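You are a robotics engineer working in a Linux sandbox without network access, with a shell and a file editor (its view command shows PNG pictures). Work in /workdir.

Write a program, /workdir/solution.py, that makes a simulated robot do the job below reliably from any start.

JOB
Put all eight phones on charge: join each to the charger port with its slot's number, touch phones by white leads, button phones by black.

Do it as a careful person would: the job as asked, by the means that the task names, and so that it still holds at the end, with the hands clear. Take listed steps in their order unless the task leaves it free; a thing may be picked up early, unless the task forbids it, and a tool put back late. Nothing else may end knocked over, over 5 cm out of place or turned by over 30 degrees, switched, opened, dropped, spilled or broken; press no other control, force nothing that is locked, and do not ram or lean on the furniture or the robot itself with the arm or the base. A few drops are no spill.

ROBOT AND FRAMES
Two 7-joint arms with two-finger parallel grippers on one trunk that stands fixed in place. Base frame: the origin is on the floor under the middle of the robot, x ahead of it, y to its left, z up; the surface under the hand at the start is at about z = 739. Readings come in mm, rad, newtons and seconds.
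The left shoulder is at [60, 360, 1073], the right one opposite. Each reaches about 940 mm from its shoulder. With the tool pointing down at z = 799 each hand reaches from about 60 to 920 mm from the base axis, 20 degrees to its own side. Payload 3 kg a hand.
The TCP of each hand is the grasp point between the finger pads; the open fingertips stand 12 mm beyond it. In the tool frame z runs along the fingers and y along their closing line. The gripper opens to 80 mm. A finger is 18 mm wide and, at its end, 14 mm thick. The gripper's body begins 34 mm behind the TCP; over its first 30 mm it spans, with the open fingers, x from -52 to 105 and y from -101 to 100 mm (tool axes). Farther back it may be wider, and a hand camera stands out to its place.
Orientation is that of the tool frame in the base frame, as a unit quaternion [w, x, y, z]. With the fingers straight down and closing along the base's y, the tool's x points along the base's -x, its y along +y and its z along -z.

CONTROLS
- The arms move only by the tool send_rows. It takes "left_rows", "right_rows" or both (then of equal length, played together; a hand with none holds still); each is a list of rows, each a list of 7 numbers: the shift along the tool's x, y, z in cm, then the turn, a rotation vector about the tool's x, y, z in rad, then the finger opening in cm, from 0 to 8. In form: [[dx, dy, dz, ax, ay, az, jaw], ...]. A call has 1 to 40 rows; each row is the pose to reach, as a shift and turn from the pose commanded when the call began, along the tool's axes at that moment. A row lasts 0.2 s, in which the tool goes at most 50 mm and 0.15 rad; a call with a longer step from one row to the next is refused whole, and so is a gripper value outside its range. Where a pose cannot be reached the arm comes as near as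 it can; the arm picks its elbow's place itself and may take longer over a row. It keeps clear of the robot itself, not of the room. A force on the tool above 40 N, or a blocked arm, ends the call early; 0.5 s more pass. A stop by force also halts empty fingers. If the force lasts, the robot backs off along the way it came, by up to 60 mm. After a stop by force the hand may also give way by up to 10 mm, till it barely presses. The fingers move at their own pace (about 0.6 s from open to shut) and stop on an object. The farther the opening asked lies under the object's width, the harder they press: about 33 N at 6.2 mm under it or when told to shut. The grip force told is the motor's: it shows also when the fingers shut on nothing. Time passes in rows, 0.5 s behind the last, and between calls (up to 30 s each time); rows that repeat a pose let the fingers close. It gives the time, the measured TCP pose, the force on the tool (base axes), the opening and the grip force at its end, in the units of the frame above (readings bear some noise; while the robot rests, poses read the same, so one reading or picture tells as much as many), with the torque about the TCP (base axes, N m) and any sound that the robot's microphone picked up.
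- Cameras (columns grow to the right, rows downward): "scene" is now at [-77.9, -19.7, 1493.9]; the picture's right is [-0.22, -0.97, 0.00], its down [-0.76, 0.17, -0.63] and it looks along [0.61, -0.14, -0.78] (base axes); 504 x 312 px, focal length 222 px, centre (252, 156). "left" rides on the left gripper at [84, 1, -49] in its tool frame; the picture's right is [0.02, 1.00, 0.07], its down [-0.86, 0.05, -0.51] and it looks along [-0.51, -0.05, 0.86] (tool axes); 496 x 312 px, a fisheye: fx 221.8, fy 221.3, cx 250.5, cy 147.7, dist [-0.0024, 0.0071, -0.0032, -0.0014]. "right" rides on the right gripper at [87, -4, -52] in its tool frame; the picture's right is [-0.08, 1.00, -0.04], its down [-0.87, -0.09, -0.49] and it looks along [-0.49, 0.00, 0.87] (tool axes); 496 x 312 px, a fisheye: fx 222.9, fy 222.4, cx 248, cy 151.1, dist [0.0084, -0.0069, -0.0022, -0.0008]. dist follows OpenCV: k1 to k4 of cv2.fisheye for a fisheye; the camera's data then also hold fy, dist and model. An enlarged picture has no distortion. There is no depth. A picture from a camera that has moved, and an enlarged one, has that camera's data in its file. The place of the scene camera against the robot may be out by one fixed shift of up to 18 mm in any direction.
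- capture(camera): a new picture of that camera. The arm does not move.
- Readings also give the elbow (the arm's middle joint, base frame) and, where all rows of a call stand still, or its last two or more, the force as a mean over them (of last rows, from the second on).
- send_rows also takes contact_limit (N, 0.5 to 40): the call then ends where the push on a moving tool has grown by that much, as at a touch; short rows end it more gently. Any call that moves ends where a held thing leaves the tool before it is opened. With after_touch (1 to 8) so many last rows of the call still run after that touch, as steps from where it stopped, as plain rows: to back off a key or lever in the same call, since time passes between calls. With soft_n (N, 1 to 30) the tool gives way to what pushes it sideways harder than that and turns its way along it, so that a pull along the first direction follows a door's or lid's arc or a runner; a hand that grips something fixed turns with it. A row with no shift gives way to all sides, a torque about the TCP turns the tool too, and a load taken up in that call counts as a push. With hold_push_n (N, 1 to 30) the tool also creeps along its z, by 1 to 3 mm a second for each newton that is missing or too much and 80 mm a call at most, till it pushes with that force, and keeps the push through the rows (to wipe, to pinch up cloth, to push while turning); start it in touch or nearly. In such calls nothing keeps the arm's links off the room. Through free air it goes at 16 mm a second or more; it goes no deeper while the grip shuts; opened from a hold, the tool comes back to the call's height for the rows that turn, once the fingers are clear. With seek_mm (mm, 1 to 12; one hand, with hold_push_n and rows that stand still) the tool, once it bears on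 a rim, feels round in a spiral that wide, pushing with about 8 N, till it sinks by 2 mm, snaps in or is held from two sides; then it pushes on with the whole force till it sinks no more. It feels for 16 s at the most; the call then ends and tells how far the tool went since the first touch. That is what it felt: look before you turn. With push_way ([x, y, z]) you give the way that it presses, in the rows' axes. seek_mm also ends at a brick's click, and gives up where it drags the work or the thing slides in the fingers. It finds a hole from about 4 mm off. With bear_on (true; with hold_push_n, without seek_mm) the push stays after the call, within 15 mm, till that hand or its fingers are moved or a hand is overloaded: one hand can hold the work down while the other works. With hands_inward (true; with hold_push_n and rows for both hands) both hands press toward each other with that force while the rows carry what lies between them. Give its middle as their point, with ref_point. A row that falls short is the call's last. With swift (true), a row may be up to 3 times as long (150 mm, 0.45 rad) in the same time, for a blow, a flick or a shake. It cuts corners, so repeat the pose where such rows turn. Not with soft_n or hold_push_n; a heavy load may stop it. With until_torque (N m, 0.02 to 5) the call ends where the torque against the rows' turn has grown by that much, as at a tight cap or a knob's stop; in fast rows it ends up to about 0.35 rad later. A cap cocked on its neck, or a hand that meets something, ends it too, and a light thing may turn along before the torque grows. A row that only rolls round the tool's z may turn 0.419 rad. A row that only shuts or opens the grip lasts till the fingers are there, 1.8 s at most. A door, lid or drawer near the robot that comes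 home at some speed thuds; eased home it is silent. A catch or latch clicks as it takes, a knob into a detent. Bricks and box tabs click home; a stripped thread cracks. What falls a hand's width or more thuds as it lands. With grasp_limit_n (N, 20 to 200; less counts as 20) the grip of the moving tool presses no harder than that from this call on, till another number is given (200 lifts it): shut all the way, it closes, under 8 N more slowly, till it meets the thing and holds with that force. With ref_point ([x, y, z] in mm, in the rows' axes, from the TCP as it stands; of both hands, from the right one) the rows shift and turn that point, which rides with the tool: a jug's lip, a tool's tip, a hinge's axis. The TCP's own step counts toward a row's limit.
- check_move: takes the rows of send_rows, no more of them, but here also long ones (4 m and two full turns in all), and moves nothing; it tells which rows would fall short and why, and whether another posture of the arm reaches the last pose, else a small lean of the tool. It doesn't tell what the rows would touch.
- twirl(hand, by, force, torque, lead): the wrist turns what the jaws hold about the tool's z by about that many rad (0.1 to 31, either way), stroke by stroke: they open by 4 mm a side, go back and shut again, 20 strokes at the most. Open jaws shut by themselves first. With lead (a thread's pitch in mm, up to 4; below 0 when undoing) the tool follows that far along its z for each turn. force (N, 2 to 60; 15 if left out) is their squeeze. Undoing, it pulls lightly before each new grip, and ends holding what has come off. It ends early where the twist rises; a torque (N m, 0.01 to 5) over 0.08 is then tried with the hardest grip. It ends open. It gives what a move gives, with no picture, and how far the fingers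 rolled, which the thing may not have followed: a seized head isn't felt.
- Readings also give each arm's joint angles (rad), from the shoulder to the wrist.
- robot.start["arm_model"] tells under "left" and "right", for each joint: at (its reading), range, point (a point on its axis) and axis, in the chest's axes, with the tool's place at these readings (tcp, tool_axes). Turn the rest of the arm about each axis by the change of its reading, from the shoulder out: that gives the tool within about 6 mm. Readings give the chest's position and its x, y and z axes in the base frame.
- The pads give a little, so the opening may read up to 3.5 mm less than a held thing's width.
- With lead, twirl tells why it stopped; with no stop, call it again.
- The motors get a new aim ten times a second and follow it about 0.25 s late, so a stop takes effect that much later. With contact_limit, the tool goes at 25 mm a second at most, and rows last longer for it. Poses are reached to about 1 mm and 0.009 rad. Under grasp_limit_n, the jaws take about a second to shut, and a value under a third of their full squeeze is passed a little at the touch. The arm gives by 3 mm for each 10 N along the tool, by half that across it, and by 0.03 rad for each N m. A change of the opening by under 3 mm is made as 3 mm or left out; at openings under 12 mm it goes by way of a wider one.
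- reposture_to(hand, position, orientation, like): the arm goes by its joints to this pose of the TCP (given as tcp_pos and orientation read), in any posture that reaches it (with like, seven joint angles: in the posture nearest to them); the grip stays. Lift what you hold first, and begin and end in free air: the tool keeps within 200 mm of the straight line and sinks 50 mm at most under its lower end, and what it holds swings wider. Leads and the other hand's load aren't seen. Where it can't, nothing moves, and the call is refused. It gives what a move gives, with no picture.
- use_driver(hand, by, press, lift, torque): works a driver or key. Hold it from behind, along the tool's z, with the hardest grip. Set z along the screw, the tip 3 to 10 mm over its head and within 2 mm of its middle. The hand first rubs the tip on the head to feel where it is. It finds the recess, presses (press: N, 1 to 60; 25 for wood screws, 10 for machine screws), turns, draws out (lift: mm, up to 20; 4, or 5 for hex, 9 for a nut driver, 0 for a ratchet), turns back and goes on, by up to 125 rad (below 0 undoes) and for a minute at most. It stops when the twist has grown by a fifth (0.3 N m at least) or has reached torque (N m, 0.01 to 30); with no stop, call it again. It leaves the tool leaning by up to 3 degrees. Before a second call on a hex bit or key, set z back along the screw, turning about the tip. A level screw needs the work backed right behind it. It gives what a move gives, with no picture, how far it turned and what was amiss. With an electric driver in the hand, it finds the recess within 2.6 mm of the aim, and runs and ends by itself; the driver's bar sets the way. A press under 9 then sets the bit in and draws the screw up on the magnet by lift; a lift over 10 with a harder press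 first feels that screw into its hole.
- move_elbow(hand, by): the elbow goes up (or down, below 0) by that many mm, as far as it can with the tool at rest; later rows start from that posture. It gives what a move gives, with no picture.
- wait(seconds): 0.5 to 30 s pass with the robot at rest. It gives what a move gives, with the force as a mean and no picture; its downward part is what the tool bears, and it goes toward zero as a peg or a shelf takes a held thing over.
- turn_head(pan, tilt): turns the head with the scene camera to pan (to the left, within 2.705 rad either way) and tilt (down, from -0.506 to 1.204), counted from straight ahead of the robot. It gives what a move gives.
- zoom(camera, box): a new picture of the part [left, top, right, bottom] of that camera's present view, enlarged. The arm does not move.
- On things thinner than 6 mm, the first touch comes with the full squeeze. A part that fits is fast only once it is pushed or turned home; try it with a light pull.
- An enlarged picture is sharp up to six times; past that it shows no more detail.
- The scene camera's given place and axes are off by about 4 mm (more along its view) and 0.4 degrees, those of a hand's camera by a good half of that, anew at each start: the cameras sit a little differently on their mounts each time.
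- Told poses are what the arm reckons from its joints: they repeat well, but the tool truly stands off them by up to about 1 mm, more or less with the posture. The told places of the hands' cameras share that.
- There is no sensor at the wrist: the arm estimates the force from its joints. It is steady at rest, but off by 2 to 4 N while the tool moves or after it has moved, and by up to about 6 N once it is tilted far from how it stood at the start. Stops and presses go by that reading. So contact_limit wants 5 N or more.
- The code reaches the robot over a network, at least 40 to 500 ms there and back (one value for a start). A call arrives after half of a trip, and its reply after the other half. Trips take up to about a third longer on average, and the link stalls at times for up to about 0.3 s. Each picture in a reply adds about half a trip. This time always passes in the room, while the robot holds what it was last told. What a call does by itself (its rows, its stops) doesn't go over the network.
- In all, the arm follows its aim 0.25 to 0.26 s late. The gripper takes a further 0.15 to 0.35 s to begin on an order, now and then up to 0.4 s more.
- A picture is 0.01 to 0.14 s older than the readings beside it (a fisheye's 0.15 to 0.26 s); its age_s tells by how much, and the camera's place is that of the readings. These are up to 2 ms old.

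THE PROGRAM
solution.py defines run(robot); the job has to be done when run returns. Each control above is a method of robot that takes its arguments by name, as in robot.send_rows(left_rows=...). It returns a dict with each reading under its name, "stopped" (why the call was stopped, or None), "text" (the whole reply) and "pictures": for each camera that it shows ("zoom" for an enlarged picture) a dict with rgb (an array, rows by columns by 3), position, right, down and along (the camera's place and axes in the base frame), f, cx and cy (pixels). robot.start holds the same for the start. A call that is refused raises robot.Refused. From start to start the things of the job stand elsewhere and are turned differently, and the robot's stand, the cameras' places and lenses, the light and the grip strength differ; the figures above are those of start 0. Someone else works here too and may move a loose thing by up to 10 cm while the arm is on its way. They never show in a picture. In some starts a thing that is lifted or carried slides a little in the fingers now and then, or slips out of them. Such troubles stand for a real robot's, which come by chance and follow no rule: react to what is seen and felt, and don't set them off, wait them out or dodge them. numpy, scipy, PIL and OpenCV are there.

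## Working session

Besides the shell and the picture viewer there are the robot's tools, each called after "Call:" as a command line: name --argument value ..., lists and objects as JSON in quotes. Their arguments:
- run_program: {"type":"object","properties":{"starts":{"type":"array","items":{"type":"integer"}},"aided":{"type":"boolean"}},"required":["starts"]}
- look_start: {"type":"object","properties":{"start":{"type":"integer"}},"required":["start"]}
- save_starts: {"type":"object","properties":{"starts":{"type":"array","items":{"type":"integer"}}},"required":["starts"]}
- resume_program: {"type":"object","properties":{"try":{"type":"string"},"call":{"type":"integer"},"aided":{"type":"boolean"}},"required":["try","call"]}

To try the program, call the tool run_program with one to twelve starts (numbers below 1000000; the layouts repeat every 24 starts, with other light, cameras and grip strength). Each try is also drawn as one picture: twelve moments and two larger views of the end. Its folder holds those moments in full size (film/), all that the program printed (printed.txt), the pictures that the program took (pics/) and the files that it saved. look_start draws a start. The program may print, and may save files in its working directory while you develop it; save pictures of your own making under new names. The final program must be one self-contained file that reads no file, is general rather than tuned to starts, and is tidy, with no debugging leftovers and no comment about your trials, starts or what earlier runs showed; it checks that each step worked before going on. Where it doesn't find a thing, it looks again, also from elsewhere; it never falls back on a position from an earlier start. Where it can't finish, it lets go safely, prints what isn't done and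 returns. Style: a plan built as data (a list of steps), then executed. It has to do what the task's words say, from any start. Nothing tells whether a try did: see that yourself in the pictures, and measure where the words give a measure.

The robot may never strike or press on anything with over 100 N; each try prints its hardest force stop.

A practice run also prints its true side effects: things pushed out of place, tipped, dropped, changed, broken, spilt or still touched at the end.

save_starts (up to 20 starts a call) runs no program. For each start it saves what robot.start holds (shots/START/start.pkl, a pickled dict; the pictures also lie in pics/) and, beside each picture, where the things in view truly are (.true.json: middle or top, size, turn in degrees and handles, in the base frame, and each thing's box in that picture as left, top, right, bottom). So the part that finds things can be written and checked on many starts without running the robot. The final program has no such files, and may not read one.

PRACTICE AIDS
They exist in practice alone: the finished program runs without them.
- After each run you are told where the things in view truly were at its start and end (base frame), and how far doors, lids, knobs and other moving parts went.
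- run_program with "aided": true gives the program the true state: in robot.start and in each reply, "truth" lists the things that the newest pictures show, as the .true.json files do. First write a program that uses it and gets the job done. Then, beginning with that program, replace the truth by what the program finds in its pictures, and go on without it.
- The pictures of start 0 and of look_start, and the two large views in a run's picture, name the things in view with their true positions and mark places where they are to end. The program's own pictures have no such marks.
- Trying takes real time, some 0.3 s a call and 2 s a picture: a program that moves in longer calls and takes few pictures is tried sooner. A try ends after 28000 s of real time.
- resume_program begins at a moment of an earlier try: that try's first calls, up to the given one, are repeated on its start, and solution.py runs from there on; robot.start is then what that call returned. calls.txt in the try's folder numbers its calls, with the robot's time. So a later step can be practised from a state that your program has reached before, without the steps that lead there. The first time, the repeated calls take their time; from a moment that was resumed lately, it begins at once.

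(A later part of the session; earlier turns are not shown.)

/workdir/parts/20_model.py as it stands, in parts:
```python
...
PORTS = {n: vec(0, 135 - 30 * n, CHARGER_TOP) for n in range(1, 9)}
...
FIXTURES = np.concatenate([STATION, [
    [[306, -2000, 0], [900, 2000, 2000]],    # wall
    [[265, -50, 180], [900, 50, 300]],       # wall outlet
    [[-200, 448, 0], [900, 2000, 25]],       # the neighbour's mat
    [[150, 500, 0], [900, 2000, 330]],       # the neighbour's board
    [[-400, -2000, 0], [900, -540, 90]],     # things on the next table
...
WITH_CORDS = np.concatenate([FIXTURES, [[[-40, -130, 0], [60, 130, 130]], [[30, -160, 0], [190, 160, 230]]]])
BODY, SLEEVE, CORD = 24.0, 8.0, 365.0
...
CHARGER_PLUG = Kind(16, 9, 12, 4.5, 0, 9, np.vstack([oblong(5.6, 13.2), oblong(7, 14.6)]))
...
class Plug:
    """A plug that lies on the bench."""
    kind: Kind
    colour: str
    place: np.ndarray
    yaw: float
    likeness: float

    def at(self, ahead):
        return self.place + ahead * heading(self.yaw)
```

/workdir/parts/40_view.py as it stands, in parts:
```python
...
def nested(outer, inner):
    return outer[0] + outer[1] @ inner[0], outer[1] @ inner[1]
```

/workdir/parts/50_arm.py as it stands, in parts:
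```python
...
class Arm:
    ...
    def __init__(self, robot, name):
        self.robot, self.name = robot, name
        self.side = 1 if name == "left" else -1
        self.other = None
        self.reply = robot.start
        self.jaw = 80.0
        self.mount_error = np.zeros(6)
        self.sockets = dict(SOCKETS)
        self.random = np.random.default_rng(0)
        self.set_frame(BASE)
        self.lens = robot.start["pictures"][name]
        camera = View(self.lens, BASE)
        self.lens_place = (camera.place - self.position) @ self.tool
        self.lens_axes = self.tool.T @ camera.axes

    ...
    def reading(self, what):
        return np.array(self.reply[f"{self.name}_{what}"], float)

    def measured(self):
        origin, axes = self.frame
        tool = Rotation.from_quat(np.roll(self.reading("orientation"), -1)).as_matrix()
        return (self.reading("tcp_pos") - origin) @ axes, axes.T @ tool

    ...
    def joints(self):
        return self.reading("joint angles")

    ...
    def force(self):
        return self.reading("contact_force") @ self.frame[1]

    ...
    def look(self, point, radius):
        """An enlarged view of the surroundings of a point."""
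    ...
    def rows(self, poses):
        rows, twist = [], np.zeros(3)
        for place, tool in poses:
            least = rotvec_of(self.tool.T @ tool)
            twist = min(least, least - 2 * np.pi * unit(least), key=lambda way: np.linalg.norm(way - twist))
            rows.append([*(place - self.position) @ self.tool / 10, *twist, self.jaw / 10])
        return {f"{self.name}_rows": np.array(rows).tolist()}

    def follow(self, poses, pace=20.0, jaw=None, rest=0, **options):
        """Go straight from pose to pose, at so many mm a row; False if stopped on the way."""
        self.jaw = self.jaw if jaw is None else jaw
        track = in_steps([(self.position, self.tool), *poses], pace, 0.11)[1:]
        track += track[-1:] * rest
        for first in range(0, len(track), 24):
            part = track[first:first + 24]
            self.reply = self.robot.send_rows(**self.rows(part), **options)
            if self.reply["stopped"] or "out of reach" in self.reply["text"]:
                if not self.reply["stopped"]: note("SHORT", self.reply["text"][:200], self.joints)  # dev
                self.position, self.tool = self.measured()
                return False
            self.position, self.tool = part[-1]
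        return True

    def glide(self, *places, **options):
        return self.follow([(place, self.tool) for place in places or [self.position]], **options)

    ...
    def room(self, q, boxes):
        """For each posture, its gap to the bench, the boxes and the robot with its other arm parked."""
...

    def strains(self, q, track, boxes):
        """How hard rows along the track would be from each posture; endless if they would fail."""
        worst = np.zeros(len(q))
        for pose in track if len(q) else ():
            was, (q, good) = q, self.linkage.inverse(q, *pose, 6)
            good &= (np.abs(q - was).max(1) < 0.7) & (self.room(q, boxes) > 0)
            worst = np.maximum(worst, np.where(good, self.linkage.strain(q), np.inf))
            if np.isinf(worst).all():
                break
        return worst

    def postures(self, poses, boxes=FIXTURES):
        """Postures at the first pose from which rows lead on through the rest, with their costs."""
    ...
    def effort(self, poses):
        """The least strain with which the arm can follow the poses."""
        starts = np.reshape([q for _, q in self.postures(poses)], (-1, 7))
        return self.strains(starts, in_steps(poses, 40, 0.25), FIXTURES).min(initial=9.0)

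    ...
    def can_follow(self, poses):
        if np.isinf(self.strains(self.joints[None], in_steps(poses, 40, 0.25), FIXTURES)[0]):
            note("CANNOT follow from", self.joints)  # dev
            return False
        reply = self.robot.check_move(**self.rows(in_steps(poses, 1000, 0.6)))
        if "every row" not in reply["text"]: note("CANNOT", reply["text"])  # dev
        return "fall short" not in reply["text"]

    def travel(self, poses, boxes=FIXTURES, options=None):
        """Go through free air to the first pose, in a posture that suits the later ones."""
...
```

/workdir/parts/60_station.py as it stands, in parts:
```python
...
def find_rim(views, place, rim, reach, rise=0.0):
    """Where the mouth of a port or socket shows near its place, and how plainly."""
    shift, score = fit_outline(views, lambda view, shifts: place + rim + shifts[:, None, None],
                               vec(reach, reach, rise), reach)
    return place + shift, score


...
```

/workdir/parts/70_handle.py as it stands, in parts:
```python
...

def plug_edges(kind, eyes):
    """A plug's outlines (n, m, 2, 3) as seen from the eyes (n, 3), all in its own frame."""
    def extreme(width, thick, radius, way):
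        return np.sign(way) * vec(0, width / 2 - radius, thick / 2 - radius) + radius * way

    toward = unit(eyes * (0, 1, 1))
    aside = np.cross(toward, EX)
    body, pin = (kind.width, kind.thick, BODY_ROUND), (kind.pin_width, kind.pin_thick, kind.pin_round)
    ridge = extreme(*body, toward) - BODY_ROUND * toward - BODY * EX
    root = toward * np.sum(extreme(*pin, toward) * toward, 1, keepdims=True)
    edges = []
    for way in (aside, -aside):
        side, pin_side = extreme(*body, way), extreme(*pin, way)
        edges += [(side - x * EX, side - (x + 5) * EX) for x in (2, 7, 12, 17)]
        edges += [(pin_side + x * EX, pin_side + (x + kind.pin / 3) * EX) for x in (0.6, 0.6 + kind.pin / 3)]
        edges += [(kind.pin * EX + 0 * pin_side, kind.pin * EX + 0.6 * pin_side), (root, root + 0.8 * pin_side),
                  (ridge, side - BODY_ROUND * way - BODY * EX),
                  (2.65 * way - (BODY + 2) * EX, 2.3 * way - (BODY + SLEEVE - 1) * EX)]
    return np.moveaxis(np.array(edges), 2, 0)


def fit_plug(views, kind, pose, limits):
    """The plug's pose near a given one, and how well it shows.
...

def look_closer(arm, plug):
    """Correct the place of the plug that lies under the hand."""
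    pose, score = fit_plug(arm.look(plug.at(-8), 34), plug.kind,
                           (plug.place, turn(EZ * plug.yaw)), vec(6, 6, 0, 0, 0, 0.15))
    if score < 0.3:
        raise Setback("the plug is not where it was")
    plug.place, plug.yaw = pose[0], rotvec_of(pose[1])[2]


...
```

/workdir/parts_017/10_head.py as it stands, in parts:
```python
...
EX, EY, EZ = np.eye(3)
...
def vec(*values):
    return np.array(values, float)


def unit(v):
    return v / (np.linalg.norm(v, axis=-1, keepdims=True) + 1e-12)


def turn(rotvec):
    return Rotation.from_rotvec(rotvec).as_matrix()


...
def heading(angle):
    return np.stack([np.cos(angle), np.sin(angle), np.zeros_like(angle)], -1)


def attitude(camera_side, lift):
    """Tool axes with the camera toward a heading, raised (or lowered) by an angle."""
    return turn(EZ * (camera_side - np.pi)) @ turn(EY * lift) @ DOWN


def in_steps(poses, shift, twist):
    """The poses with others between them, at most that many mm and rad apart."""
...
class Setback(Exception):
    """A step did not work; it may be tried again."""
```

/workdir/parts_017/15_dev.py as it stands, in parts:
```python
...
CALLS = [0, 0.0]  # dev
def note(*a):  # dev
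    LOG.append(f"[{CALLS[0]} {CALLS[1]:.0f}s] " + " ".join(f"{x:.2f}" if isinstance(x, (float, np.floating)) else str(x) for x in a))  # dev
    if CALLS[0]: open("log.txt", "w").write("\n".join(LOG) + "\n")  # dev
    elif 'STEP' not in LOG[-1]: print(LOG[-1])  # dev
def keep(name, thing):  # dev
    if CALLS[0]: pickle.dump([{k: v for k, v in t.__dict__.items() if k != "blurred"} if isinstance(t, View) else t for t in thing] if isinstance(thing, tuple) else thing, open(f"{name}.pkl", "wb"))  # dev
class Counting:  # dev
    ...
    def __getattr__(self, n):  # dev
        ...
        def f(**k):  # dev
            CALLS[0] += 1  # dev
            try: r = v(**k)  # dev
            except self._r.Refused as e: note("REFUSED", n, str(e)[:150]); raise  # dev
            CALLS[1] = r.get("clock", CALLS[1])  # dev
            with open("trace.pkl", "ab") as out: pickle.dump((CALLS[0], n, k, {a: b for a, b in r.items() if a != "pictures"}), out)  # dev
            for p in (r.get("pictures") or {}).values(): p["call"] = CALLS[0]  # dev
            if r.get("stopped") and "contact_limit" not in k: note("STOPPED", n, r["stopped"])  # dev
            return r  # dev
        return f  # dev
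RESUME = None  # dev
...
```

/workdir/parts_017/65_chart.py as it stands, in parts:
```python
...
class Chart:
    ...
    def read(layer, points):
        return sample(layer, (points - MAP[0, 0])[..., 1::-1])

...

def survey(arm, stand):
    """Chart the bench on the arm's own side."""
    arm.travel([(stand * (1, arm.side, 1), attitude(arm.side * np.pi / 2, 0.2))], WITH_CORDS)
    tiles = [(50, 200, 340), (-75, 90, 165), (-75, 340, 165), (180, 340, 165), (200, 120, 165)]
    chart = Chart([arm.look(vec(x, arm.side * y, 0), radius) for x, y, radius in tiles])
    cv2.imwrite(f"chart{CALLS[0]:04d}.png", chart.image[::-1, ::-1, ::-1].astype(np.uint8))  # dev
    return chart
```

```bash
cd /workdir && python - <<'E'
def sub(f,*pairs):
    s=open('parts/'+f).read()
    for a,b in zip(pairs[::2],pairs[1::2]):
        assert s.count(a)==1,(f,a,s.count(a)); s=s.replace(a,b)
    open('parts/'+f,'w').write(s)
open('dev/sub.py','w').write('''def sub(f,*pairs):
    s=open('/workdir/parts/'+f).read()
    for a,b in zip(pairs[::2],pairs[1::2]):
        assert s.count(a)==1,(f,a,s.count(a)); s=s.replace(a,b)
    open('/workdir/parts/'+f,'w').write(s)
def between(f,a,b,new):
    s=open('/workdir/parts/'+f).read(); assert s.count(a)==1,(a,s.count(a)); i=s.index(a); j=s.index(b,i+1) if b else len(s)
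    open('/workdir/parts/'+f,'w').write(s[:i]+new+s[j:])
''')
sub('20_model.py','''    likeness: float

''','''    likeness: float = 1.0
    pitch: float = 0.0
    roll: float = 0.0

    @property
    def pose(self):
        return self.place, turn(EZ * self.yaw) @ turn(EY * self.pitch) @ turn(EX * self.roll)

''')
sub('50_arm.py','''        self.jaw = 80.0
''','''        self.jaw = 80.0
        self.heard = ""
''','''**self.rows(part), **options)
''','''**self.rows(part), **options)
            self.heard += str(self.reply.get("heard", ""))
''','''    def strains(self, q, track, boxes):''','''    def strains(self, q, track, boxes=FIXTURES, least_room=0):''',
'''(self.room(q, boxes) > 0)''','''(self.room(q, boxes) > least_room)''',
'''in_steps(poses, 40, 0.25), FIXTURES).min(initial=9.0)''','''in_steps(poses, 40, 0.25)).min(initial=9.0)''',
'''        if np.isinf(self.strains(self.joints[None], in_steps(poses, 40, 0.25), FIXTURES)[0]):
''','''        poses = [(self.position, self.tool), *poses]
        if np.isinf(self.strains(self.joints[None], in_steps(poses, 40, 0.25), least_room=-6)[0]):
''','''        reply = self.robot.check_move(**self.rows(in_steps(poses, 1000, 0.6)))''','''        reply = self.robot.check_move(**self.rows(in_steps(poses, 1000, 0.6)[1:41]))''')
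sub('15_dev.py','''            return r  # dev
''','''            if r.get("heard") and r["heard"] != "snap": note("HEARD", n, r["heard"])  # dev
            return r  # dev
''')
sub('65_chart.py','''def survey(arm, stand):
    """Chart the bench on the arm's own side."""
    arm.travel([(stand * (1, arm.side, 1), attitude(arm.side * np.pi / 2, 0.2))], WITH_CORDS)''','''def survey(arm, side, stand):
    """Chart one side of the bench."""
    arm.travel([(stand * (1, side, 1), attitude(side * np.pi / 2, 0.2))], WITH_CORDS)''','vec(x, arm.side * y, 0)','vec(x, side * y, 0)')
s=open('parts/70_handle.py').read()
mid=s[s.index('def plug_edges'):s.index('def look_closer')]
open('parts/70_handle.py','w').write('''# ---------------------------------------------------------------- taking a plug

LEAN = np.radians(50)   # of the fingers over a lying plug; a quarter turn less stands it upright
GRIP_BACK = 18.0
PADS_GIVE = 0.7


def finger_drop(tool):
    """How far the fingers reach under the TCP."""
    return 12 * abs(tool[2, 2]) + 9 * abs(tool[2, 0])


def shifted(pose, shift):
    return pose[0] + shift, pose[1]


def raised(pose, height):
    return shifted(pose, height * EZ)


def relative(pose, hand):
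    return (pose[0] - hand[0]) @ hand[1], hand[1].T @ pose[1]


def unrolled(axes):
    """A held plug's axes, rolled so that its width lies between the fingers."""
    top = unit(np.cross(axes[:, 0], -EY))
    return np.column_stack([axes[:, 0], np.cross(top, axes[:, 0]), top])


def grasp_pose(plug):
    tool = attitude(plug.yaw, LEAN)
    return vec(*plug.at(-GRIP_BACK)[:2], finger_drop(tool)), tool


'''+mid+'''def look_closer(arm, plug, above):
    """Look from two places above a plug how it lies; False if it is not there."""
    ahead, left = heading(plug.yaw), heading(plug.yaw + np.pi / 2)
    pairs = [[shifted(above, (aside + way * 20) * left - way * slant * ahead) for way in (1, -1)]
             for aside in (0, 16, -16) for slant in (15, -15, 0)]
    views = []
    for pose in next((pair for pair in pairs if arm.can_follow(pair)), [above]):
        if not arm.follow([pose], jaw=66):
            raise Setback("the hand met something above the plug")
        views.append(arm.look(plug.at(-9), 33))
    pose, _ = fit_plug(views, plug.kind, plug.pose, vec(6, 6, 3, 0, 0, 0.15))
    (place, axes), score = fit_plug(views, plug.kind, pose, vec(2, 2, 3, 1.57, 0.25, 0.06))
    if score > 0.3:
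        plug.place = place
        plug.yaw, plug.pitch, plug.roll = Rotation.from_matrix(axes).as_euler("ZYX")
    note("lies", plug.colour, plug.kind.width, score, place, np.degrees([plug.yaw, plug.pitch, plug.roll]))  # dev
    return score > 0.3


def touch_bench(arm, pose, jaw):
    """Bring the open fingers down till they rest on something; returns how far above the pose."""
    arm.follow([raised(pose, 30)], jaw=jaw, rest=1)
    if arm.follow([raised(pose, 7)], pace=10):
        arm.follow([raised(pose, -6)], pace=1.0, contact_limit=6)
    floor = arm.measured()[0][2] - pose[0][2]
    note("touch", floor, arm.force)  # dev
    if floor > 6:
        raise Setback("the fingers met something above the bench")
    return floor


def check_grip(arm, kind=None):
    """Make sure that the fingers hold a plug of that kind, or else any part of a lead."""
    least, most = (kind.thick - 1.8, np.hypot(kind.width, kind.thick)) if kind else (1, 19)
    if not least < arm.opening < most:
        raise Setback("the fingers do not hold what they should")


def close_on(arm, kind=None):
    arm.glide(jaw=0, rest=2)
    note("closed", kind and kind.width, arm.opening, arm.reading("finger_force"))  # dev
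    check_grip(arm, kind)


def carry(arm, poses, kind=None, **options):
    for pose in poses:
        if not arm.follow([pose], **options):
            raise Setback("the hand was stopped with the lead")
        if np.linalg.norm(arm.force) > 9: note("FORCE", arm.force)  # dev
        check_grip(arm, kind)


def pick(arm, plug):
    """From above the plug, take it with leaning fingers; returns its pose in the tool frame."""
    grasp = grasp_pose(plug)
    floor = touch_bench(arm, grasp, plug.kind.width + 7)
    arm.follow([raised(grasp, floor + 0.6)])
    close_on(arm, plug.kind)
    place, axes = relative(plug.pose, arm.measured())
    centred = turn(np.cross(axes[:, 0], unit(axes[:, 0] * (1, 0, 1))))
    return place * (1, 0, 1), centred @ axes


def measure_held(arm, kind, held):
    """Look how the plug sits in the fingers now."""
    check_grip(arm, kind)
    flat = abs(arm.opening + PADS_GIVE - kind.width) < 0.8
    expected = nested(arm.measured(), (held[0], unrolled(held[1]) if flat else held[1]))
    views = [arm.look(expected[0] - (BODY - kind.pin) / 2 * expected[1][:, 0], 24)]
    fit_plug(views, kind, expected, vec(5, 2, 3, 0 if flat else 0.3, 0.2, 0.05))  # dev
    pose, score = fit_plug(views, kind, expected, vec(5, 2, 0, 0 if flat else 0.3, 0, 0.05))
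    return relative(pose if score > 0.3 else expected, arm.measured())


def release(arm):
    """Open the fingers a little and draw them up."""
    arm.glide(jaw=max(arm.opening + 10, 20), rest=2)
    arm.glide(vec(*arm.position[:2], max(arm.position[2], 110)), pace=30)


def back_out(arm, poses):
    """Go back along the poses and let go of the lead just above the first."""
    track = in_steps(poses, 10, 0.1)
    here = np.argmin([np.linalg.norm(place - arm.position) for place, _ in track])
    holding = arm.jaw == 0 and arm.opening > 1
    note("BACK OUT", here, holding)  # dev
    lowest = poses[0][0][2] + (3 if holding else 50)
    way = [pose for pose in track[here::-1] if pose[0][2] > lowest]
    if way:
        arm.follow([*way[::2], way[-1]])
    release(arm)


def choose(arms, variants):
    """The first of the variants (lists of poses) that an arm can follow, with that arm at its start."""
    for poses in variants:
        options = {arm: arm.postures(poses) for arm in arms}
        note("options", {arm.name: [round(float(c), 1) for c, _ in options[arm][:3]] for arm in arms})  # dev
        for arm in sorted((arm for arm in arms if options[arm]), key=lambda arm: options[arm][0][0]):
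            if arm.travel(poses, WITH_CORDS, options[arm]):
                return arm, poses
    return None, None


# ---------------------------------------------------------------- plugging in

UPRIGHT = np.column_stack([-EZ, -EY, -EX])
PROBES = [(0, 0), (1.3, 0), (-1.3, 0), (2.6, 0), (-2.6, 0), (0, 1.2), (0, -1.2), (3.8, 0), (-3.8, 0)]
# Where the plug's tip stops for a look on its way, counted from the mouth.
TO_PORT = [vec(-20, 30, 95), vec(-15, 3, 45), vec(-15, 3, 12)]
TO_SOCKET = [vec(-25, 40, 60), vec(-15, -15, 45), vec(-5, 0, 14)]


def poised(mouth, kind, held, depth=0.0):
    """The tool's pose that has the plug upright with its tip that deep in the mouth."""
    tool = UPRIGHT @ (unrolled(held[1]) if kind.pin_round else held[1]).T
    return mouth + (kind.pin - depth) * EZ - tool @ held[0], tool


def approach(mouth, kind, held):
    inward = np.sign(PORTS[4][1] - mouth[1])
    stops = TO_PORT if kind is CHARGER_PLUG else TO_SOCKET * vec(1, inward, 1)
    return [shifted(poised(mouth, kind, held), stop) for stop in stops]


def way_in(plug, mouth):
    """The last poses, down to the seat, if the plug is taken as it lies."""
    held = relative(plug.pose, grasp_pose(plug))
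    return [*approach(mouth, plug.kind, held), poised(mouth, plug.kind, held, plug.kind.pin)]


def tip(pose, kind, held):
    place, axes = nested(pose, held)
    return place + kind.pin * axes[:, 0]


def push_on(arm, most, travel):
    """Push down step by step till the force reads that much; True once the plug snaps home."""
    for _ in range(int(travel / 2.5)):
        if "snap" in arm.heard or arm.force[2] > most or not arm.glide(arm.position - 2.5 * EZ, pace=1.5):
            break
        note("  push", arm.measured()[0] - arm.position, arm.measured()[0][2], arm.force, arm.opening)  # dev
    return "snap" in arm.heard


def rock(arm, kind, held):
    """Tip a jammed plug a little each way, till it slips on; True if it snaps home."""
    position, tool = arm.position, arm.tool
    pivot, level = tip((position, tool), kind, held), tip(arm.measured(), kind, held)[2]
    for axis in (EY, -EY, EX, -EX, 0 * EZ):
        tilt = turn(0.045 * axis)
        arm.follow([(pivot + tilt @ (position - pivot), tilt @ tool)], rest=1)
        note("  rock", axis, level - tip(arm.measured(), kind, held)[2], arm.force)  # dev
        if "snap" in arm.heard or tip(arm.measured(), kind, held)[2] < level - 1.5:
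            break
    return "snap" in arm.heard


def ease_off(arm):
    arm.glide(vec(*arm.position[:2], arm.measured()[0][2]), pace=4)


def seat(arm, mouth, kind, held):
    """From just above the mouth, feel the held plug in and push it till it snaps home."""
    def sunk():
        return mouth[2] - tip(arm.measured(), kind, held)[2]

    arm.heard = ""
    arm.follow([poised(mouth, kind, held, -2.5)], pace=2)
    lag = (tip(arm.measured(), kind, held) - mouth) * (1, 1, 0)
    for back, aside in PROBES:
        aim = mouth - lag - back * unit(arm.tool[:, 0] * (1, 1, 0)) + aside * arm.tool[:, 1]
        arm.follow([poised(aim, kind, held, -2.5)], pace=2)
        unloaded = arm.force[2]
        arm.follow([poised(aim, kind, held, 5.5)], pace=1.5)
        note("  probe", (back, aside), sunk(), arm.force - unloaded * EZ, tip(arm.measured(), kind, held) - mouth)  # dev
        if sunk() > 1.2 and (push_on(arm, unloaded + 18, kind.pin + 10) or rock(arm, kind, held)
                             or push_on(arm, unloaded + 23, kind.pin)):
            note("SEATED", kind.width, (back, aside), sunk(), arm.force[2] - unloaded, tip(arm.measured(), kind, held) - mouth)  # dev
            return ease_off(arm)
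        ease_off(arm)
        held = measure_held(arm, kind, held)
        note("  no snap, sunk", sunk())  # dev
        if sunk() > max(kind.pin / 2, 3.5):
            return press_home(arm, tip(arm.measured(), kind, held) + (kind.pin + BODY) * EZ - lag, kind)
        arm.glide(arm.position + (3 + max(sunk(), 0)) * EZ, pace=2)
        if nested(arm.measured(), held)[0][2] > arm.position[2] - finger_drop(arm.tool) + 0.4 * kind.pin:
            break
    raise Setback("the plug does not go in")


def loosen(arm):
    """Open the fingers just clear of the plug, away from its neighbour."""
    arm.glide(arm.position + 0.7 * arm.tool[:, 1], jaw=max(arm.opening + 3.3, 12.2), rest=2)


def press_home(arm, back, kind):
    """Press on the back of a plug that stands part of the way in."""
    note("PRESS HOME", back)  # dev
    loosen(arm)
    above = back - arm.tool @ vec(9, 0, 12) + 2 * EZ
    arm.glide(vec(*arm.position[:2], above[2]), above, pace=5)
    arm.glide(jaw=6.2, rest=3)
    snapped = push_on(arm, arm.force[2] + 29, kind.pin + 14)
    arm.glide(above, pace=5)
    if not snapped:
        raise Setback("the plug does not snap home")


def let_go(arm):
    """Draw the fingers off the seated plug and straighten the hand on the way up."""
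    loosen(arm)
    position, tool = arm.position, arm.tool
    back, aside = unit(tool[:, 0] * (1, 1, 0)), tool[:, 1]
    arm.glide(position + 16 * back + 2 * EZ, pace=8)
    keep(f"after{CALLS[0]}", (arm.look(position - 10 * back - 8 * EZ, 34),))  # dev
    arm.follow([(position + far * back + wide * aside + high * EZ, turn(aside * angle) @ tool)
                for far, wide, high, angle in ((30, 8, 47, 0.15), (46, 20, 130, 0.5))])


def deliver(arm, kind, held, way, mouth):
    """Carry the held plug along the way, find the mouth and seat the plug; returns where that was."""
    carry(arm, way, kind)
    views = []
    for stop in approach(mouth, kind, held):
        carry(arm, [stop], kind)
        views.append(arm.look(mouth, 20))
        if len(views) == 2:
            held = measure_held(arm, kind, held)
    found, score = find_rim(views, mouth, kind.rim, 3.5, 3.5)
    note("mouth", arm.name, views[0].picture["call"], found - mouth, score, arm.joints)  # dev
    keep(f"mouth{views[0].picture['call']}", (*views, mouth, kind.width))  # dev
    mouth = found if score > 0.3 else mouth
    if kind is CHARGER_PLUG:
        level = poised(mouth, kind, held, -2.5)
        arm.follow([shifted(level, vec(-15, 2.5, 0)), shifted(level, 2.5 * EY)], pace=6)
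    seat(arm, mouth, kind, held)
    let_go(arm)
    return mouth


''')
E
grep -n "travel" parts/*.py
```

```text
parts/50_arm.py:234:    def travel(self, poses, boxes=FIXTURES, options=None):
parts/50_arm.py:252:            self.travel([self.linkage.pose(PARKED)], WITH_CORDS, [(0, PARKED)])
parts/60_station.py:38:            arm.travel([stand])
parts/65_chart.py:152:    arm.travel([(stand * (1, side, 1), attitude(side * np.pi / 2, 0.2))], WITH_CORDS)
parts/70_handle.py:177:            if arm.travel(poses, WITH_CORDS, options[arm]):
parts/70_handle.py:214:def push_on(arm, most, travel):
parts/70_handle.py:216:    for _ in range(int(travel / 2.5)):
parts/80_job.py:106:    arm.travel(poses, WITH_CORDS, options)
parts/80_job.py:212:    arm.travel([*way, raised(seated, 3), *poses[5:0:-1]], WITH_CORDS, arm.postures([*way, *poses[5:0:-1]]))
parts/80_job.py:270:        arm.travel(poses, WITH_CORDS, options)
parts/80_job.py:360:                    arm.travel([stand], WITH_CORDS)
```

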